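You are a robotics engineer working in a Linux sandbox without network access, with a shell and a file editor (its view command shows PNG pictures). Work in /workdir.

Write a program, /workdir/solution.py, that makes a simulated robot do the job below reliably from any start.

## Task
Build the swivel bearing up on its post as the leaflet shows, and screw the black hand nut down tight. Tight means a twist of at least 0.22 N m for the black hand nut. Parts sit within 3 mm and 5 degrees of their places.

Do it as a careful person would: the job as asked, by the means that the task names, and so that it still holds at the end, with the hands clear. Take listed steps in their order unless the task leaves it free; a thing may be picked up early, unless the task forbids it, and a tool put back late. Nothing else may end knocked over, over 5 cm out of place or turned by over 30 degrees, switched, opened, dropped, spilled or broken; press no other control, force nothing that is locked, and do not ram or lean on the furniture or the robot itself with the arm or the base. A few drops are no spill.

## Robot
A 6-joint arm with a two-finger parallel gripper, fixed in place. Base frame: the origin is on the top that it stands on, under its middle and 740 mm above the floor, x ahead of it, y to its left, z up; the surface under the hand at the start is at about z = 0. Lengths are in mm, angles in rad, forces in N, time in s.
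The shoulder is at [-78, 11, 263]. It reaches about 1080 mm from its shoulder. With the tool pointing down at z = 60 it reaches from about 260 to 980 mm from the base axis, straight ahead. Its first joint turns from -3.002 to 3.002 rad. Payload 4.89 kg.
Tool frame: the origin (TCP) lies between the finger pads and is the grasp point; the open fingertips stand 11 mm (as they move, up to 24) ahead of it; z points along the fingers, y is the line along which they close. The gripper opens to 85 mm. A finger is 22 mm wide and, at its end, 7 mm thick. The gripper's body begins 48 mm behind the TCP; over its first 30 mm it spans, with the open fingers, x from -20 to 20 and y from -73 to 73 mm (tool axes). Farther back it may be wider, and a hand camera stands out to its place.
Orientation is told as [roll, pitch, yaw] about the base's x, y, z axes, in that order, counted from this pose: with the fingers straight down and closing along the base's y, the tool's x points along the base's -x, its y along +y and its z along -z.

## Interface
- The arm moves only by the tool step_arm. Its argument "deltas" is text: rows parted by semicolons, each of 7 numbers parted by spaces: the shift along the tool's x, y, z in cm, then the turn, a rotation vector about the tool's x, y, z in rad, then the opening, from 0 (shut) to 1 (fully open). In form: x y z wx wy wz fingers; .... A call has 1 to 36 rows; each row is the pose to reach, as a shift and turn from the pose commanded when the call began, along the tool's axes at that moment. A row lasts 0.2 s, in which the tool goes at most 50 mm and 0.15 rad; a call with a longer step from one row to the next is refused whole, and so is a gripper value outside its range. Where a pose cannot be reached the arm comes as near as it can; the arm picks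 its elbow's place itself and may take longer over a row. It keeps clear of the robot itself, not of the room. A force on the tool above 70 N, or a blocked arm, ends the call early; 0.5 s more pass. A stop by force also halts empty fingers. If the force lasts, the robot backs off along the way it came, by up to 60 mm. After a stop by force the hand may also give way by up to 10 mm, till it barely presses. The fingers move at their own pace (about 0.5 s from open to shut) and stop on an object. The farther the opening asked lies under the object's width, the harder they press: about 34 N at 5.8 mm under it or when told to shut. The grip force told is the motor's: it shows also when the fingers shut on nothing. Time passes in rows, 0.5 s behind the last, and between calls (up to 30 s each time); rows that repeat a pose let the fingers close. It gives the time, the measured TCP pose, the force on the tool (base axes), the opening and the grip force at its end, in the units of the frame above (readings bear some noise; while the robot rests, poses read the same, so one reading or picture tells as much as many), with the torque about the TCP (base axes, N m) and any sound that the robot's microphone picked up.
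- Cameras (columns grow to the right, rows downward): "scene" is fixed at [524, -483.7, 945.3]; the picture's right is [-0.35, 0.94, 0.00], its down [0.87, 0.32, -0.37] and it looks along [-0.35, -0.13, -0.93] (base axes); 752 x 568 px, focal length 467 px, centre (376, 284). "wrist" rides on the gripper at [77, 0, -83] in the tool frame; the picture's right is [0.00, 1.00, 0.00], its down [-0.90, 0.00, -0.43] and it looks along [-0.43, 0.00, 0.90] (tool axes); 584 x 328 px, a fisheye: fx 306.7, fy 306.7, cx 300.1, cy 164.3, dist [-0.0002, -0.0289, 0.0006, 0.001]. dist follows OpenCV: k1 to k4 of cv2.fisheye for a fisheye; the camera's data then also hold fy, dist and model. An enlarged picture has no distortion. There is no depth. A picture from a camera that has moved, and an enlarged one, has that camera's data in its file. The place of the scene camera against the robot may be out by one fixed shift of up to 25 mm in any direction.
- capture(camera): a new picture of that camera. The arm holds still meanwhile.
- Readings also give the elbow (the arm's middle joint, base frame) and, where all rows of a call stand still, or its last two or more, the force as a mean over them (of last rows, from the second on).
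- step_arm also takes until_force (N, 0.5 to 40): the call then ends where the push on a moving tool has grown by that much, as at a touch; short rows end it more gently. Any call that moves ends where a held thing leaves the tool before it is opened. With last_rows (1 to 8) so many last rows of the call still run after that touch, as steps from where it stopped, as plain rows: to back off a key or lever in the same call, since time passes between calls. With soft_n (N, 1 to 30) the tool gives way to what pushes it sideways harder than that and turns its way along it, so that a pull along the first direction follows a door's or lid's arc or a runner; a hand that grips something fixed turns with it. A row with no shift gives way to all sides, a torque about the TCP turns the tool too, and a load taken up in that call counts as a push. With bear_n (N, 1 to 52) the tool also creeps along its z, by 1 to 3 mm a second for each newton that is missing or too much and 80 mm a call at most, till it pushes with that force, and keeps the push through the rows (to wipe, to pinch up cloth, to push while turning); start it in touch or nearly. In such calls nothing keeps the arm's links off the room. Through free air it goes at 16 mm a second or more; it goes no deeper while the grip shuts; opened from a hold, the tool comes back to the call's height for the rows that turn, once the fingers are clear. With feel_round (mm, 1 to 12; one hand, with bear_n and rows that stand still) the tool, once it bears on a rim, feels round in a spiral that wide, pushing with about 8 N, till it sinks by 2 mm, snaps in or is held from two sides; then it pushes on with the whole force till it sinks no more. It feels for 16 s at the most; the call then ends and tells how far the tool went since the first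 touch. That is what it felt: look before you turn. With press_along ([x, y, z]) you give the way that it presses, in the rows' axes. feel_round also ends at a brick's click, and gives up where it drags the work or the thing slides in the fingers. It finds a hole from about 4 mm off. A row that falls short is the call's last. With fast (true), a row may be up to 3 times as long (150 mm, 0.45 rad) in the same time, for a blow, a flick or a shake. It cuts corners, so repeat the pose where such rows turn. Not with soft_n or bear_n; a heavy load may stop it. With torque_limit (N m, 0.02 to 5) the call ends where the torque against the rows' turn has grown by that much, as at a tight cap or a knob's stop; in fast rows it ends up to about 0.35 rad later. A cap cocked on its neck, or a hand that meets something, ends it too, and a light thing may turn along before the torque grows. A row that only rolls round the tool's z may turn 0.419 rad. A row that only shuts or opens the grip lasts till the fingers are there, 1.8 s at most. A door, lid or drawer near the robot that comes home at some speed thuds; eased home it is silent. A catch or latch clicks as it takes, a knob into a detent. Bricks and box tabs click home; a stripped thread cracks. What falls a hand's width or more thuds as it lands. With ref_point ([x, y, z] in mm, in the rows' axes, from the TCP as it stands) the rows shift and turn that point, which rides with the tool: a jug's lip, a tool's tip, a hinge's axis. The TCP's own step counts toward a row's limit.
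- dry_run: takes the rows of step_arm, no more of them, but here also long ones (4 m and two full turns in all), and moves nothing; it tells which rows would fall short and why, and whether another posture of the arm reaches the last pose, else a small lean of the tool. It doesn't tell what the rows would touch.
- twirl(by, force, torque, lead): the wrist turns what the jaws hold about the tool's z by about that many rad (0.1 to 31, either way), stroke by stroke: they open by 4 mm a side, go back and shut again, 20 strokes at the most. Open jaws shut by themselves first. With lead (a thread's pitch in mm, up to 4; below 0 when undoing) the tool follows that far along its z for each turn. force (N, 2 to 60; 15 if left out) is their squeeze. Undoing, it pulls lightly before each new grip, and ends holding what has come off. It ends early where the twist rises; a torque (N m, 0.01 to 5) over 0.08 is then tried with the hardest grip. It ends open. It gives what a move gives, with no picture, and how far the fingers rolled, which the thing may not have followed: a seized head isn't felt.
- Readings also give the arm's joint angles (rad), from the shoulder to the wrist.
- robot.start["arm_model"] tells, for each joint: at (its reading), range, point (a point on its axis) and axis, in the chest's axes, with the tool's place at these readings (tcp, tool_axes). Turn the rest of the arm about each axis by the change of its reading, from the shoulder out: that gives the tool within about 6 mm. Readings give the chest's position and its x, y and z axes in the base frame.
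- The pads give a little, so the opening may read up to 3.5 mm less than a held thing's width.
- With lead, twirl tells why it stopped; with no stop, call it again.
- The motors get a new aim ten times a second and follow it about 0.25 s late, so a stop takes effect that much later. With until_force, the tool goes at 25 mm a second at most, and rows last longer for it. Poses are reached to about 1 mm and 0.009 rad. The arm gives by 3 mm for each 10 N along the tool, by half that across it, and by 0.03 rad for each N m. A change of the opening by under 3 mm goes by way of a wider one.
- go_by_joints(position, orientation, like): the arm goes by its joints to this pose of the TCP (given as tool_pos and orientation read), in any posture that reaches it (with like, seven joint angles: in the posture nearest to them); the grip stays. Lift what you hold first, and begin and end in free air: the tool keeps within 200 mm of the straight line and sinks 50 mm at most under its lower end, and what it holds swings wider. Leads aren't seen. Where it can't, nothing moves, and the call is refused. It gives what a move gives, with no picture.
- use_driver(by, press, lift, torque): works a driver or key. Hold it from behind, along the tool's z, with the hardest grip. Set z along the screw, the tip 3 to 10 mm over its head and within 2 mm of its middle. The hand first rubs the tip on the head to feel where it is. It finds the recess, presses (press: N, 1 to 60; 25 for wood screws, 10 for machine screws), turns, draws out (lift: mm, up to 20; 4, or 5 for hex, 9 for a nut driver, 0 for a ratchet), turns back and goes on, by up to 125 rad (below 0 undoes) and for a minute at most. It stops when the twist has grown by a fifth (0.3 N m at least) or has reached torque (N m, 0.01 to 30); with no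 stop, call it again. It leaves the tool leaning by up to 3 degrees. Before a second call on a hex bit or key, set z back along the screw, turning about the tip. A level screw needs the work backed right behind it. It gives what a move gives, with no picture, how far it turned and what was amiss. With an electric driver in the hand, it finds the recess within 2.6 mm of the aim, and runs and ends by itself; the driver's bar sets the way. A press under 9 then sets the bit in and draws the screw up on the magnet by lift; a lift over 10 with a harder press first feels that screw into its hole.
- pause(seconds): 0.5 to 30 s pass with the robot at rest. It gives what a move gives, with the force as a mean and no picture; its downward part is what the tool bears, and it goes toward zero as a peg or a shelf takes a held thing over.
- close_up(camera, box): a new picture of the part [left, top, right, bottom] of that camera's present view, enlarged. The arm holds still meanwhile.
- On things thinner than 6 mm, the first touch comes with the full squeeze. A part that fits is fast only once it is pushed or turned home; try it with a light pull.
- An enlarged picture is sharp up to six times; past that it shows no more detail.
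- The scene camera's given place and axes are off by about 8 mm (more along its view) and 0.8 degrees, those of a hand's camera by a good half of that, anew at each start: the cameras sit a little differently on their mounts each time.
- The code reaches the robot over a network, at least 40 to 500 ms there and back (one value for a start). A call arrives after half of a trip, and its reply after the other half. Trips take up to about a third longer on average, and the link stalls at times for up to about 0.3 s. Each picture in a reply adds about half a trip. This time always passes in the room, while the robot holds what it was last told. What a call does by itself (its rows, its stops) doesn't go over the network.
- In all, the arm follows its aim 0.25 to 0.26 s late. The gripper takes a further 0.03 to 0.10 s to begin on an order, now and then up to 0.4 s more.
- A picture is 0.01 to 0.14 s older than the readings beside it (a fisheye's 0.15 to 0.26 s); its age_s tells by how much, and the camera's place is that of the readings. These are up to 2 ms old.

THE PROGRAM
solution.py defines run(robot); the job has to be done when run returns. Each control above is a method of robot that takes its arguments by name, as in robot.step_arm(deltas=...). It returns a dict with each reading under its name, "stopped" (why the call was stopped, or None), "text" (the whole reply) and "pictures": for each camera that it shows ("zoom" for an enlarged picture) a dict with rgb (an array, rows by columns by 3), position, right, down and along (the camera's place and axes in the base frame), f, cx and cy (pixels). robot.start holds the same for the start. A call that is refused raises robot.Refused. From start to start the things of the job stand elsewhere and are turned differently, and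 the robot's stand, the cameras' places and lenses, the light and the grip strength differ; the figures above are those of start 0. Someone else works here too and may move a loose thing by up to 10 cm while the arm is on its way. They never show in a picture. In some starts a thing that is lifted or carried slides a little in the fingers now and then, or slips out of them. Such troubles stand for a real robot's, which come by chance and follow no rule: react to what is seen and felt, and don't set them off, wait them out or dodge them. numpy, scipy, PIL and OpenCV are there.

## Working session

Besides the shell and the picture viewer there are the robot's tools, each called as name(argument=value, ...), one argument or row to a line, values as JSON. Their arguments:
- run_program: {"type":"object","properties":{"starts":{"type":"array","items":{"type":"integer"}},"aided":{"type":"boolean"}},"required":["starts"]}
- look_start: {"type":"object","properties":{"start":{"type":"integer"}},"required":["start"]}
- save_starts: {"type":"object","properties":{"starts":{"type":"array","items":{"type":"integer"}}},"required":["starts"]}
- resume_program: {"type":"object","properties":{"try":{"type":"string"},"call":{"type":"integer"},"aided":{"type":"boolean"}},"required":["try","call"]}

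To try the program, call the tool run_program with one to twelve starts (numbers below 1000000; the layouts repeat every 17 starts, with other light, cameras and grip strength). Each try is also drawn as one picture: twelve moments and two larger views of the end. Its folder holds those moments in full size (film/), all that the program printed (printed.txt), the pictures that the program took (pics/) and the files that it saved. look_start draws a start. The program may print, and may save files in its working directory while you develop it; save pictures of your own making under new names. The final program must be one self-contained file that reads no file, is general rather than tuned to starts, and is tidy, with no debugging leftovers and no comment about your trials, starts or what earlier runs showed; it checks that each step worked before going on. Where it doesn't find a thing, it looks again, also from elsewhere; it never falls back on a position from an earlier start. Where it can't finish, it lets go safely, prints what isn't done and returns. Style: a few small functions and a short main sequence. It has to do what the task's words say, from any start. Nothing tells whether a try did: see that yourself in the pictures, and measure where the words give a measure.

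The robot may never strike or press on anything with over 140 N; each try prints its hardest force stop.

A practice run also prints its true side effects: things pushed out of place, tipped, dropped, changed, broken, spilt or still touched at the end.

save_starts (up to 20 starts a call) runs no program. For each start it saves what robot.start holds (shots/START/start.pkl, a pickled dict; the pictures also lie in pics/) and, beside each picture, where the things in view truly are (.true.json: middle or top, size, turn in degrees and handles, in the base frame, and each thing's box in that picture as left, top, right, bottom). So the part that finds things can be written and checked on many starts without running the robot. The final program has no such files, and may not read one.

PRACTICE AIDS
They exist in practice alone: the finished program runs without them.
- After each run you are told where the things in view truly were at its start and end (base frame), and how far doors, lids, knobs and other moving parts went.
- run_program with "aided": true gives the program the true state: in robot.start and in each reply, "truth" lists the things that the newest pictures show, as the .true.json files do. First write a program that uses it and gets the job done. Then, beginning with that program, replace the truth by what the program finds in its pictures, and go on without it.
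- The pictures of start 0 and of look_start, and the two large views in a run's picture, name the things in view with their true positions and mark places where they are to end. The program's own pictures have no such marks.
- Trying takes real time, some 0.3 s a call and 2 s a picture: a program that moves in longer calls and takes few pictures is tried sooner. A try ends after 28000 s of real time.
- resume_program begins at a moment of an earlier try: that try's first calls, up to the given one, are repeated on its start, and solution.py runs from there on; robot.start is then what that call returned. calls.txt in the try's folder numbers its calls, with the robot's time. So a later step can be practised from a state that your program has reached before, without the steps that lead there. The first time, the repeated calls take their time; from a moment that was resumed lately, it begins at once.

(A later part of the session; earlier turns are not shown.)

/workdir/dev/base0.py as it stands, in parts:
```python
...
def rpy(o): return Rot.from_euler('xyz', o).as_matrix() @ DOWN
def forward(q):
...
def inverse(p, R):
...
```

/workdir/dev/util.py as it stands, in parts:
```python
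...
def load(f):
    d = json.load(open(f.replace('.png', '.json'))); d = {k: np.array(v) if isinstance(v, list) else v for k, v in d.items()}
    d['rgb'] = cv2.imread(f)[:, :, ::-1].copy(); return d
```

View /workdir/pics/a.png

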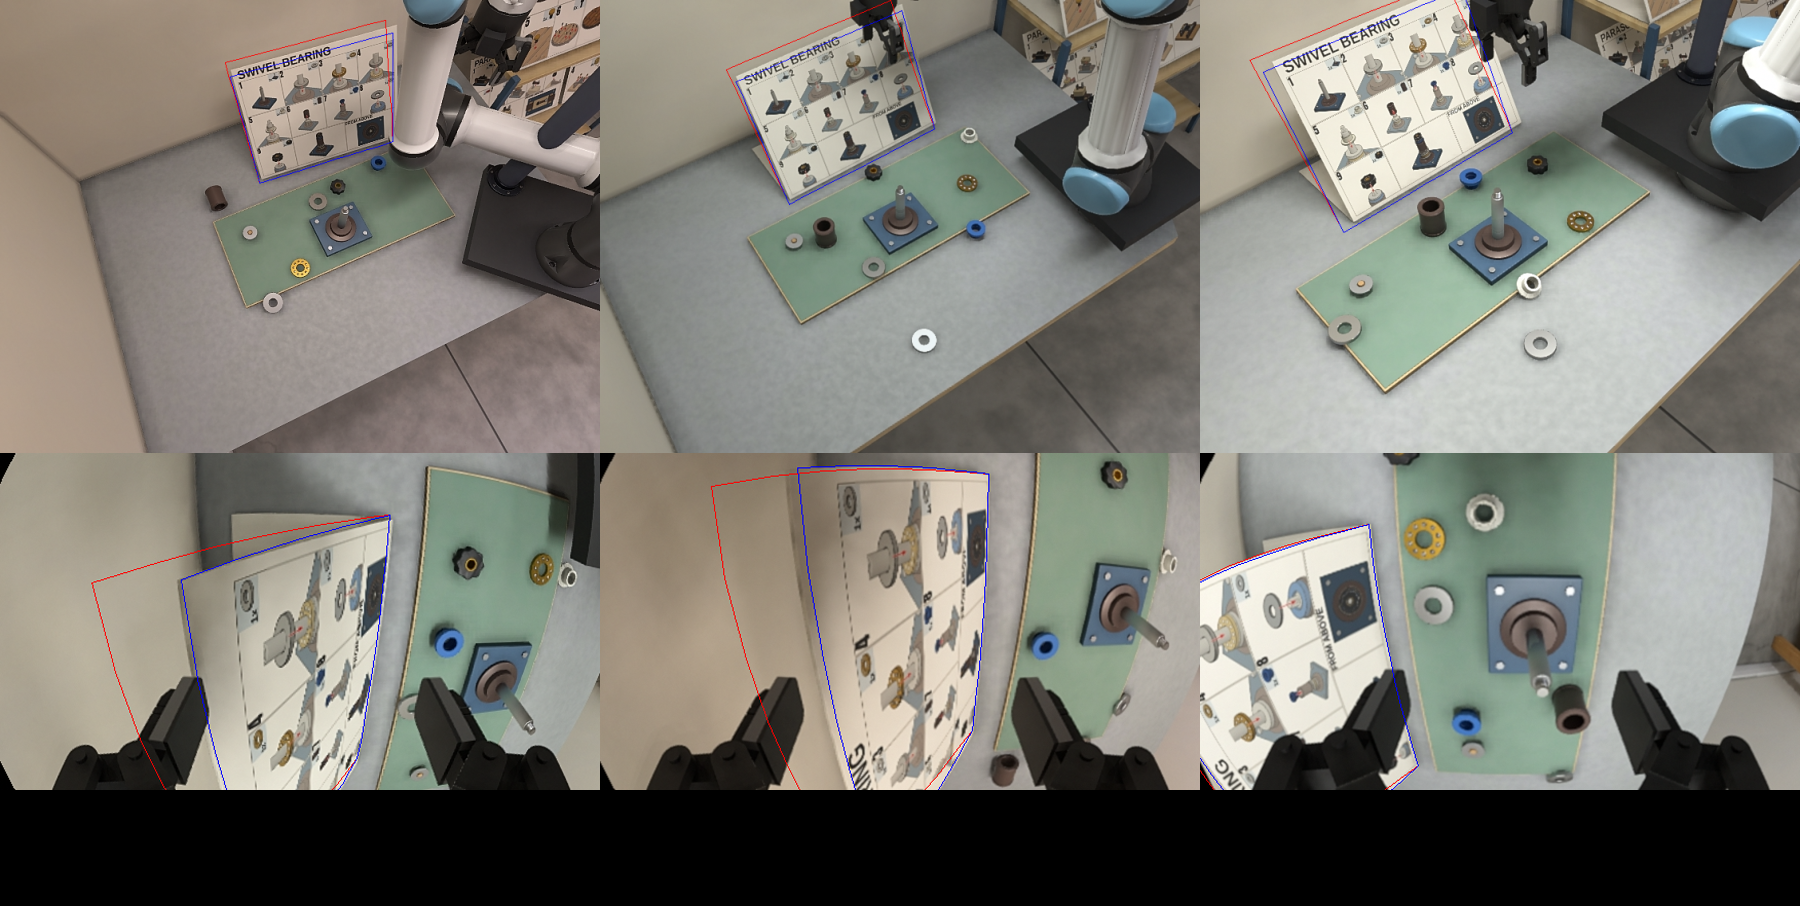

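```bash
cd /workdir/dev; cat > t.py <<'E'
from base0 import *
import glob
np.set_printoptions(precision=1,suppress=True,linewidth=200)
for s in [0,1,2,5,17,20,33,34,51,68]:
    st=pickle.load(open(f'../shots/{s}/start.pkl','rb'))
    q=np.delete(st['joint angles'],2); p,R=forward(q)
    print(s,np.round(q,2).tolist(),p-st['tool_pos'],st['tool_pos'],st['chest position'])
print(st['arm_model']); print(list(st)); print({k:v for k,v in st['pictures']['wrist'].items() if k!='rgb'})
E
python t.py; sed -n 112,200p ../runs/009_start0/solution.py | head -30
```

```text
0 [1.49, -1.66, 1.5, -0.16, 1.57, 1.49] [ 0.2  0.1 -0. ] [-103.4, -374.5, 370.0] [-0.0, -0.0, 262.9]
1 [-1.05, -0.1, 2.13, 2.02, 1.57, -1.05] [ 0.5 -0.1  0.5] [378.6, -288.6, 272.8] [-0.1, 0.1, 263.0]
2 [-0.96, -0.24, 2.01, 1.77, 1.57, -0.96] [ 0.1  0.  -0.4] [389.0, -238.6, 357.5] [-0.0, 0.1, 263.1]
5 [0.0, 0.07, 1.76, 1.82, 1.57, 0.01] [ 0.2 -0.4  0.2] [567.5, 136.9, 346.6] [0.0, -0.0, 262.9]
17 [-1.26, 0.01, 1.95, 1.96, 1.57, -1.26] [-0.1  0.2 -0. ] [330.6, -404.3, 296.5] [-0.1, -0.1, 263.0]
20 [-1.48, -0.05, 1.86, 1.81, 1.57, -1.48] [-0.3  0.2 -0.1] [237.5, -444.1, 353.7] [-0.0, -0.0, 262.8]
33 [-1.03, -0.05, 2.11, 2.06, 1.57, -1.03] [0.  0.1 0.5] [394.3, -295.0, 261.9] [0.0, 0.2, 262.9]
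34 [1.53, -1.66, 1.51, -0.15, 1.57, 1.53] [-0.1 -0.1 -0. ] [-87.9, -378.2, 370.5] [0.1, -0.0, 263.0]
51 [-1.18, 0.17, 1.7, 1.87, 1.57, -1.18] [ 0.4 -0.1 -0.3] [393.0, -451.7, 323.6] [-0.2, -0.1, 263.0]
68 [-1.7, 0.32, 1.62, 1.94, 1.57, -1.7] [-0.3  0.  -0.2] [117.3, -610.5, 283.1] [-0.1, -0.1, 262.8]
{'at': [-1.69803, 0.31713, 0.0, 1.62333, 1.94028, 1.5708, -1.69803], 'range': [[-2.96706, 2.96706], [-1.65806, 1.95477], [0.0, 0.0], [0.03491, 2.86234], [-1.15192, 4.76475], [-2.96706, 2.96706], [-3.05433, 3.05433]], 'point': [[60.0, 0.0, 0.0], [196.9, -17.5, 0.0], [196.9, -17.5, 0.0], [50.1, -132.3, 403.8], [3.7, -494.9, 262.2], [129.7, -511.0, 262.2], [117.0, -610.2, 162.2]], 'axis': [[0.0, 0.0, 1.0], [0.9919, -0.1269, 0.0], [0.0, 0.0, 0.0], [0.9919, -0.1269, 0.0], [-0.9919, 0.1269, 0.0], [0.1269, 0.9919, 0.0001], [0.0001, 0.0001, -1.0]], 'slides': [False, False, False, False, False, False, False], 'tcp': [117.0, -610.2, 20.2], 'tool_axes': [[-1.0, 0.0, -0.0001], [0.0, 1.0, 0.0001], [0.0001, 0.0001, -1.0]]}
['stopped', 'text', 't', 'tool_pos', 'orientation', 'ft_force', 'wrist_torque', 'width', 'grasp_force', 'joint angles', 'elbow', 'chest position', 'chest axes', 'pictures', 'arm_model']
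{'position': array([  39.6, -609.4,  365.5]), 'right': array([-0.,  1., -0.]), 'down': array([0.9, 0. , 0.4]), 'along': array([ 0.4,  0. , -0.9]), 'f': 306.7, 'cx': 300.1, 'cy': 164.3, 'fy': 306.7, 'dist': array([-0., -0.,  0.,  0.]), 'model': 'fisheye', 'age_s': 0.18}
    r = robot.capture(camera='scene'); r2 = robot.capture(camera='wrist')
    T = {(t['name'], tuple(t['centre'])) for t in r['truth'] + r2['truth']}
    for name, c in sorted(T):
        if 'leaflet' in name or 'board' in name: continue
        c = np.array(c)
        for pitch in [0, -.62]:
            yaw = -2.3 if c[1] > -800 else -1.0
            if c[0] < 0: yaw = -3.1 if c[0] < -100 or pitch else -2.8
            if c[0] < 0 and pitch == 0: pitch = -.3
            p, R = view(c, yaw, pitch, 230 if 'post' not in name else 300)
            if c[0] < 0: p, R = view(c, yaw, pitch, 330)
            if inverse(p, R) is None: continue
            a.line(a.p + [0, 0, max(0, 250 - a.p[2])])
            a.swing(p + [0, 0, max(0, 250 - p[2])], R); a.line(p, R, hold=1)
            zoom(a, c, 40 if 'post' not in name else 85)
            print(name, c, pitch, (a.p - p).round(1))
    a.line(a.p + [0, 0, 150])
    sc = robot.start['pictures']['scene']
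    for yaw, pitch, g in [(0, 1.3, 1), (0, 1.3, 0.5), (-1.57, 1.3, 0.5)]:
        R = turn([0, -1.3, 0]) @ frame(yaw)
        a.swing(np.array([500., -520, 400]), R, grip=g); a.line(a.p, hold=3)
        u, v = pixel(sc, a.p - 80 * a.R[:, 2])[0]
        robot.close_up(camera='scene', box=[int(u - 130), int(v - 100), int(u + 130), int(min(v + 100, 567))])
        print(brief(a.r))
```

```bash
cd /workdir; grep -n "def run" -A14 runs/009_start0/solution.py | tail -16; cat > dev/t.py <<'E'
from base0 import *
import glob
for f in sorted(glob.glob('../shots/*/start.pkl')):
    st=pickle.load(open(f,'rb')); q=np.delete(st['joint angles'],2); q2=inverse(np.array(st['tool_pos']),rpy(st['orientation']))
    if q2 is None or abs(q-q2).max()>.05: print(f,q,q2)
E
cd dev; python t.py
```

```text
--
101:def run(robot):
102-    a = Arm(robot)
103-    q = a.q
104-    for w in [[q[0], -1.1, .95, -.15, 1.571, q[5]], [.45, -1.1, .95, -.15, 1.571, q[5]]]:
105-        a.joints(w); print(a.q, np.array(w))
106-    for w in [[.45, -.75, 1.2, .45, 1.571, 1.], [.45, -.45, 1.9, 1.45, 1.571, 0]][1:]:
107-        try: print(hop(a, w)['text'])
108-        except robot.Refused as e:
109-            print(e); print(a.joints(w)['text'])
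110-    if abs(a.q - w).max() > .1: return
111-    a.swing(np.array([200., -450, 400]), frame(-1.2)); print(brief(a.r), a.q)
112-    r = robot.capture(camera='scene'); r2 = robot.capture(camera='wrist')
113-    T = {(t['name'], tuple(t['centre'])) for t in r['truth'] + r2['truth']}
114-    for name, c in sorted(T):
115-        if 'leaflet' in name or 'board' in name: continue
../shots/0/start.pkl [ 1.494 -1.66   1.501 -0.161  1.571  1.492] [-2.31719941 -0.24049116  1.97507048  1.7360476   1.56943832 -2.31719841]
../shots/34/start.pkl [ 1.534 -1.66   1.506 -0.154  1.571  1.534] [-2.28067533 -0.24741907  1.97888009  1.73297791  1.56949284 -2.28067435]
```

save_starts(
  starts=[85,102,119,136,153,170,187,204,221,238,255,272],
)

```text
shots/85: start.pkl, pics/000_scene.true.json, pics/000_wrist.true.json
shots/102: start.pkl, pics/000_scene.true.json, pics/000_wrist.true.json
shots/119: start.pkl, pics/000_scene.true.json, pics/000_wrist.true.json
shots/136: start.pkl, pics/000_scene.true.json, pics/000_wrist.true.json
shots/153: start.pkl, pics/000_scene.true.json, pics/000_wrist.true.json
shots/170: start.pkl, pics/000_scene.true.json, pics/000_wrist.true.json
shots/187: start.pkl, pics/000_scene.true.json, pics/000_wrist.true.json
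shots/204: start.pkl, pics/000_scene.true.json, pics/000_wrist.true.json
shots/221: start.pkl, pics/000_scene.true.json, pics/000_wrist.true.json
shots/238: start.pkl, pics/000_scene.true.json, pics/000_wrist.true.json
shots/255: start.pkl, pics/000_scene.true.json, pics/000_wrist.true.json
shots/272: start.pkl, pics/000_scene.true.json, pics/000_wrist.true.json
```

```bash
cd /workdir/dev; python t.py; cat > t2.py <<'E'
from base0 import *
np.set_printoptions(precision=2,suppress=True,linewidth=200)
for s in [85, 102, 119, 136, 153, 170, 187, 204, 221, 238, 255, 272]:
    st=pickle.load(open(f'../shots/{s}/start.pkl','rb')); print(s,st['tool_pos'],np.delete(st['joint angles'],2))
q=np.array([1.49,-1.66,1.5,-.16,1.571,1.49])
for w in [[q[0], -1.1, .95, -.15, 1.571, q[5]], [.45, -1.1, .95, -.15, 1.571, q[5]],[.45, -.45, 1.9, 1.45, 1.571, 0]]: print(forward(np.array(w))[0])
E
python t2.py; head -8 ../runs/009_start0/printed.txt | cut -c1-300; sed -n 55,66p ../runs/009_start0/solution.py
```

```text
../shots/0/start.pkl [ 1.494 -1.66   1.501 -0.161  1.571  1.492] [-2.31719941 -0.24049116  1.97507048  1.7360476   1.56943832 -2.31719841]
../shots/136/start.pkl [ 1.477 -1.66   1.497 -0.162  1.571  1.477] [-2.33102378 -0.23814789  1.97321529  1.7350674   1.57079633 -2.33102378]
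../shots/170/start.pkl [ 1.44  -1.66   1.492 -0.168  1.571  1.44 ] [-2.3656502  -0.23265001  1.97016143  1.73751142  1.57079633 -2.3656502 ]
../shots/238/start.pkl [ 1.311 -1.658  1.471 -0.187  1.571  1.311] [-2.48274896 -0.21365948  1.95760579  1.74394631  1.57079633 -2.48274896]
../shots/34/start.pkl [ 1.534 -1.66   1.506 -0.154  1.571  1.534] [-2.28067533 -0.24741907  1.97888009  1.73297791  1.56949284 -2.28067435]
85 [381.3, -215.8, 314.6] [-0.95 -0.27  2.14  1.87  1.57 -0.95]
102 [51.7, -558.3, 285.6] [-1.83  0.19  1.78  1.97  1.57 -1.83]
119 [324.9, -319.3, 308.7] [-1.21 -0.18  2.09  1.91  1.57 -1.21]
136 [-109.2, -372.4, 369.9] [ 1.48 -1.66  1.5  -0.16  1.57  1.48]
153 [117.4, -614.4, 357.2] [-1.7   0.28  1.48  1.76  1.57 -1.7 ]
170 [-123.5, -367.8, 369.5] [ 1.44 -1.66  1.49 -0.17  1.57  1.44]
187 [135.2, -549.3, 336.8] [-1.68  0.14  1.7   1.84  1.57 -1.68]
204 [324.2, -511.4, 347.8] [-1.33  0.18  1.62  1.8   1.57 -1.33]
221 [316.9, -350.1, 358.0] [-1.25 -0.17  1.95  1.78  1.57 -1.25]
238 [-171.1, -348.4, 368.8] [ 1.31 -1.66  1.47 -0.19  1.57  1.31]
255 [388.0, -317.5, 349.6] [-1.07 -0.1   1.92  1.81  1.57 -1.07]
272 [471.0, -401.8, 279.0] [-1.01  0.24  1.74  1.98  1.57 -1.01]
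[-100.74 -325.43  601.38]
[-302.02  -26.12  601.38]
[275.73 252.97 450.93]
[ 1.503 -1.1    0.951 -0.147  1.571  1.501] [ 1.494 -1.1    0.95  -0.15   1.571  1.492]
[ 0.44  -1.098  0.93  -0.164  1.573  1.478] [ 0.45  -1.1    0.95  -0.15   1.571  1.492]
t: 7.5
tool_pos: [276.1, 252.8, 450.3]
orientation: [-0.001, 0.003, 0.45]
ft_force: [0.2, 0.7, -0.4]
wrist_torque: [-0.02, -0.02, 0.03]
width: 85.2
        w = Rot.from_matrix(R @ s.R.T).as_rotvec()
        n = int(max(np.linalg.norm(p - s.p) / step, np.linalg.norm(w) / .13)) + 1
        return s.run([(s.p + (p - s.p) * min(k / n, 1), turn(w * min(k / n, 1)) @ s.R) for k in range(1, n + 1 + hold)], **kw)
    def swing(s, p, R, **kw):
        return s.joints(inverse(p, R), **kw)
    def joints(s, q, **kw):
        q = np.array(q); q0 = s.q
        for n in range(1, 200):
            P = [forward(q0 + (q - q0) * k / n) for k in range(n + 1)]
            if all(np.linalg.norm(a[0] - b[0]) < 44 and Rot.from_matrix(a[1].T @ b[1]).magnitude() < .135 for a, b in zip(P, P[1:])): break
        return s.run(P[1:], **kw)
CAM_P = np.array([77.5, 0, -82.5]); CAM_ALONG = np.array([-.43, 0, .90])
```

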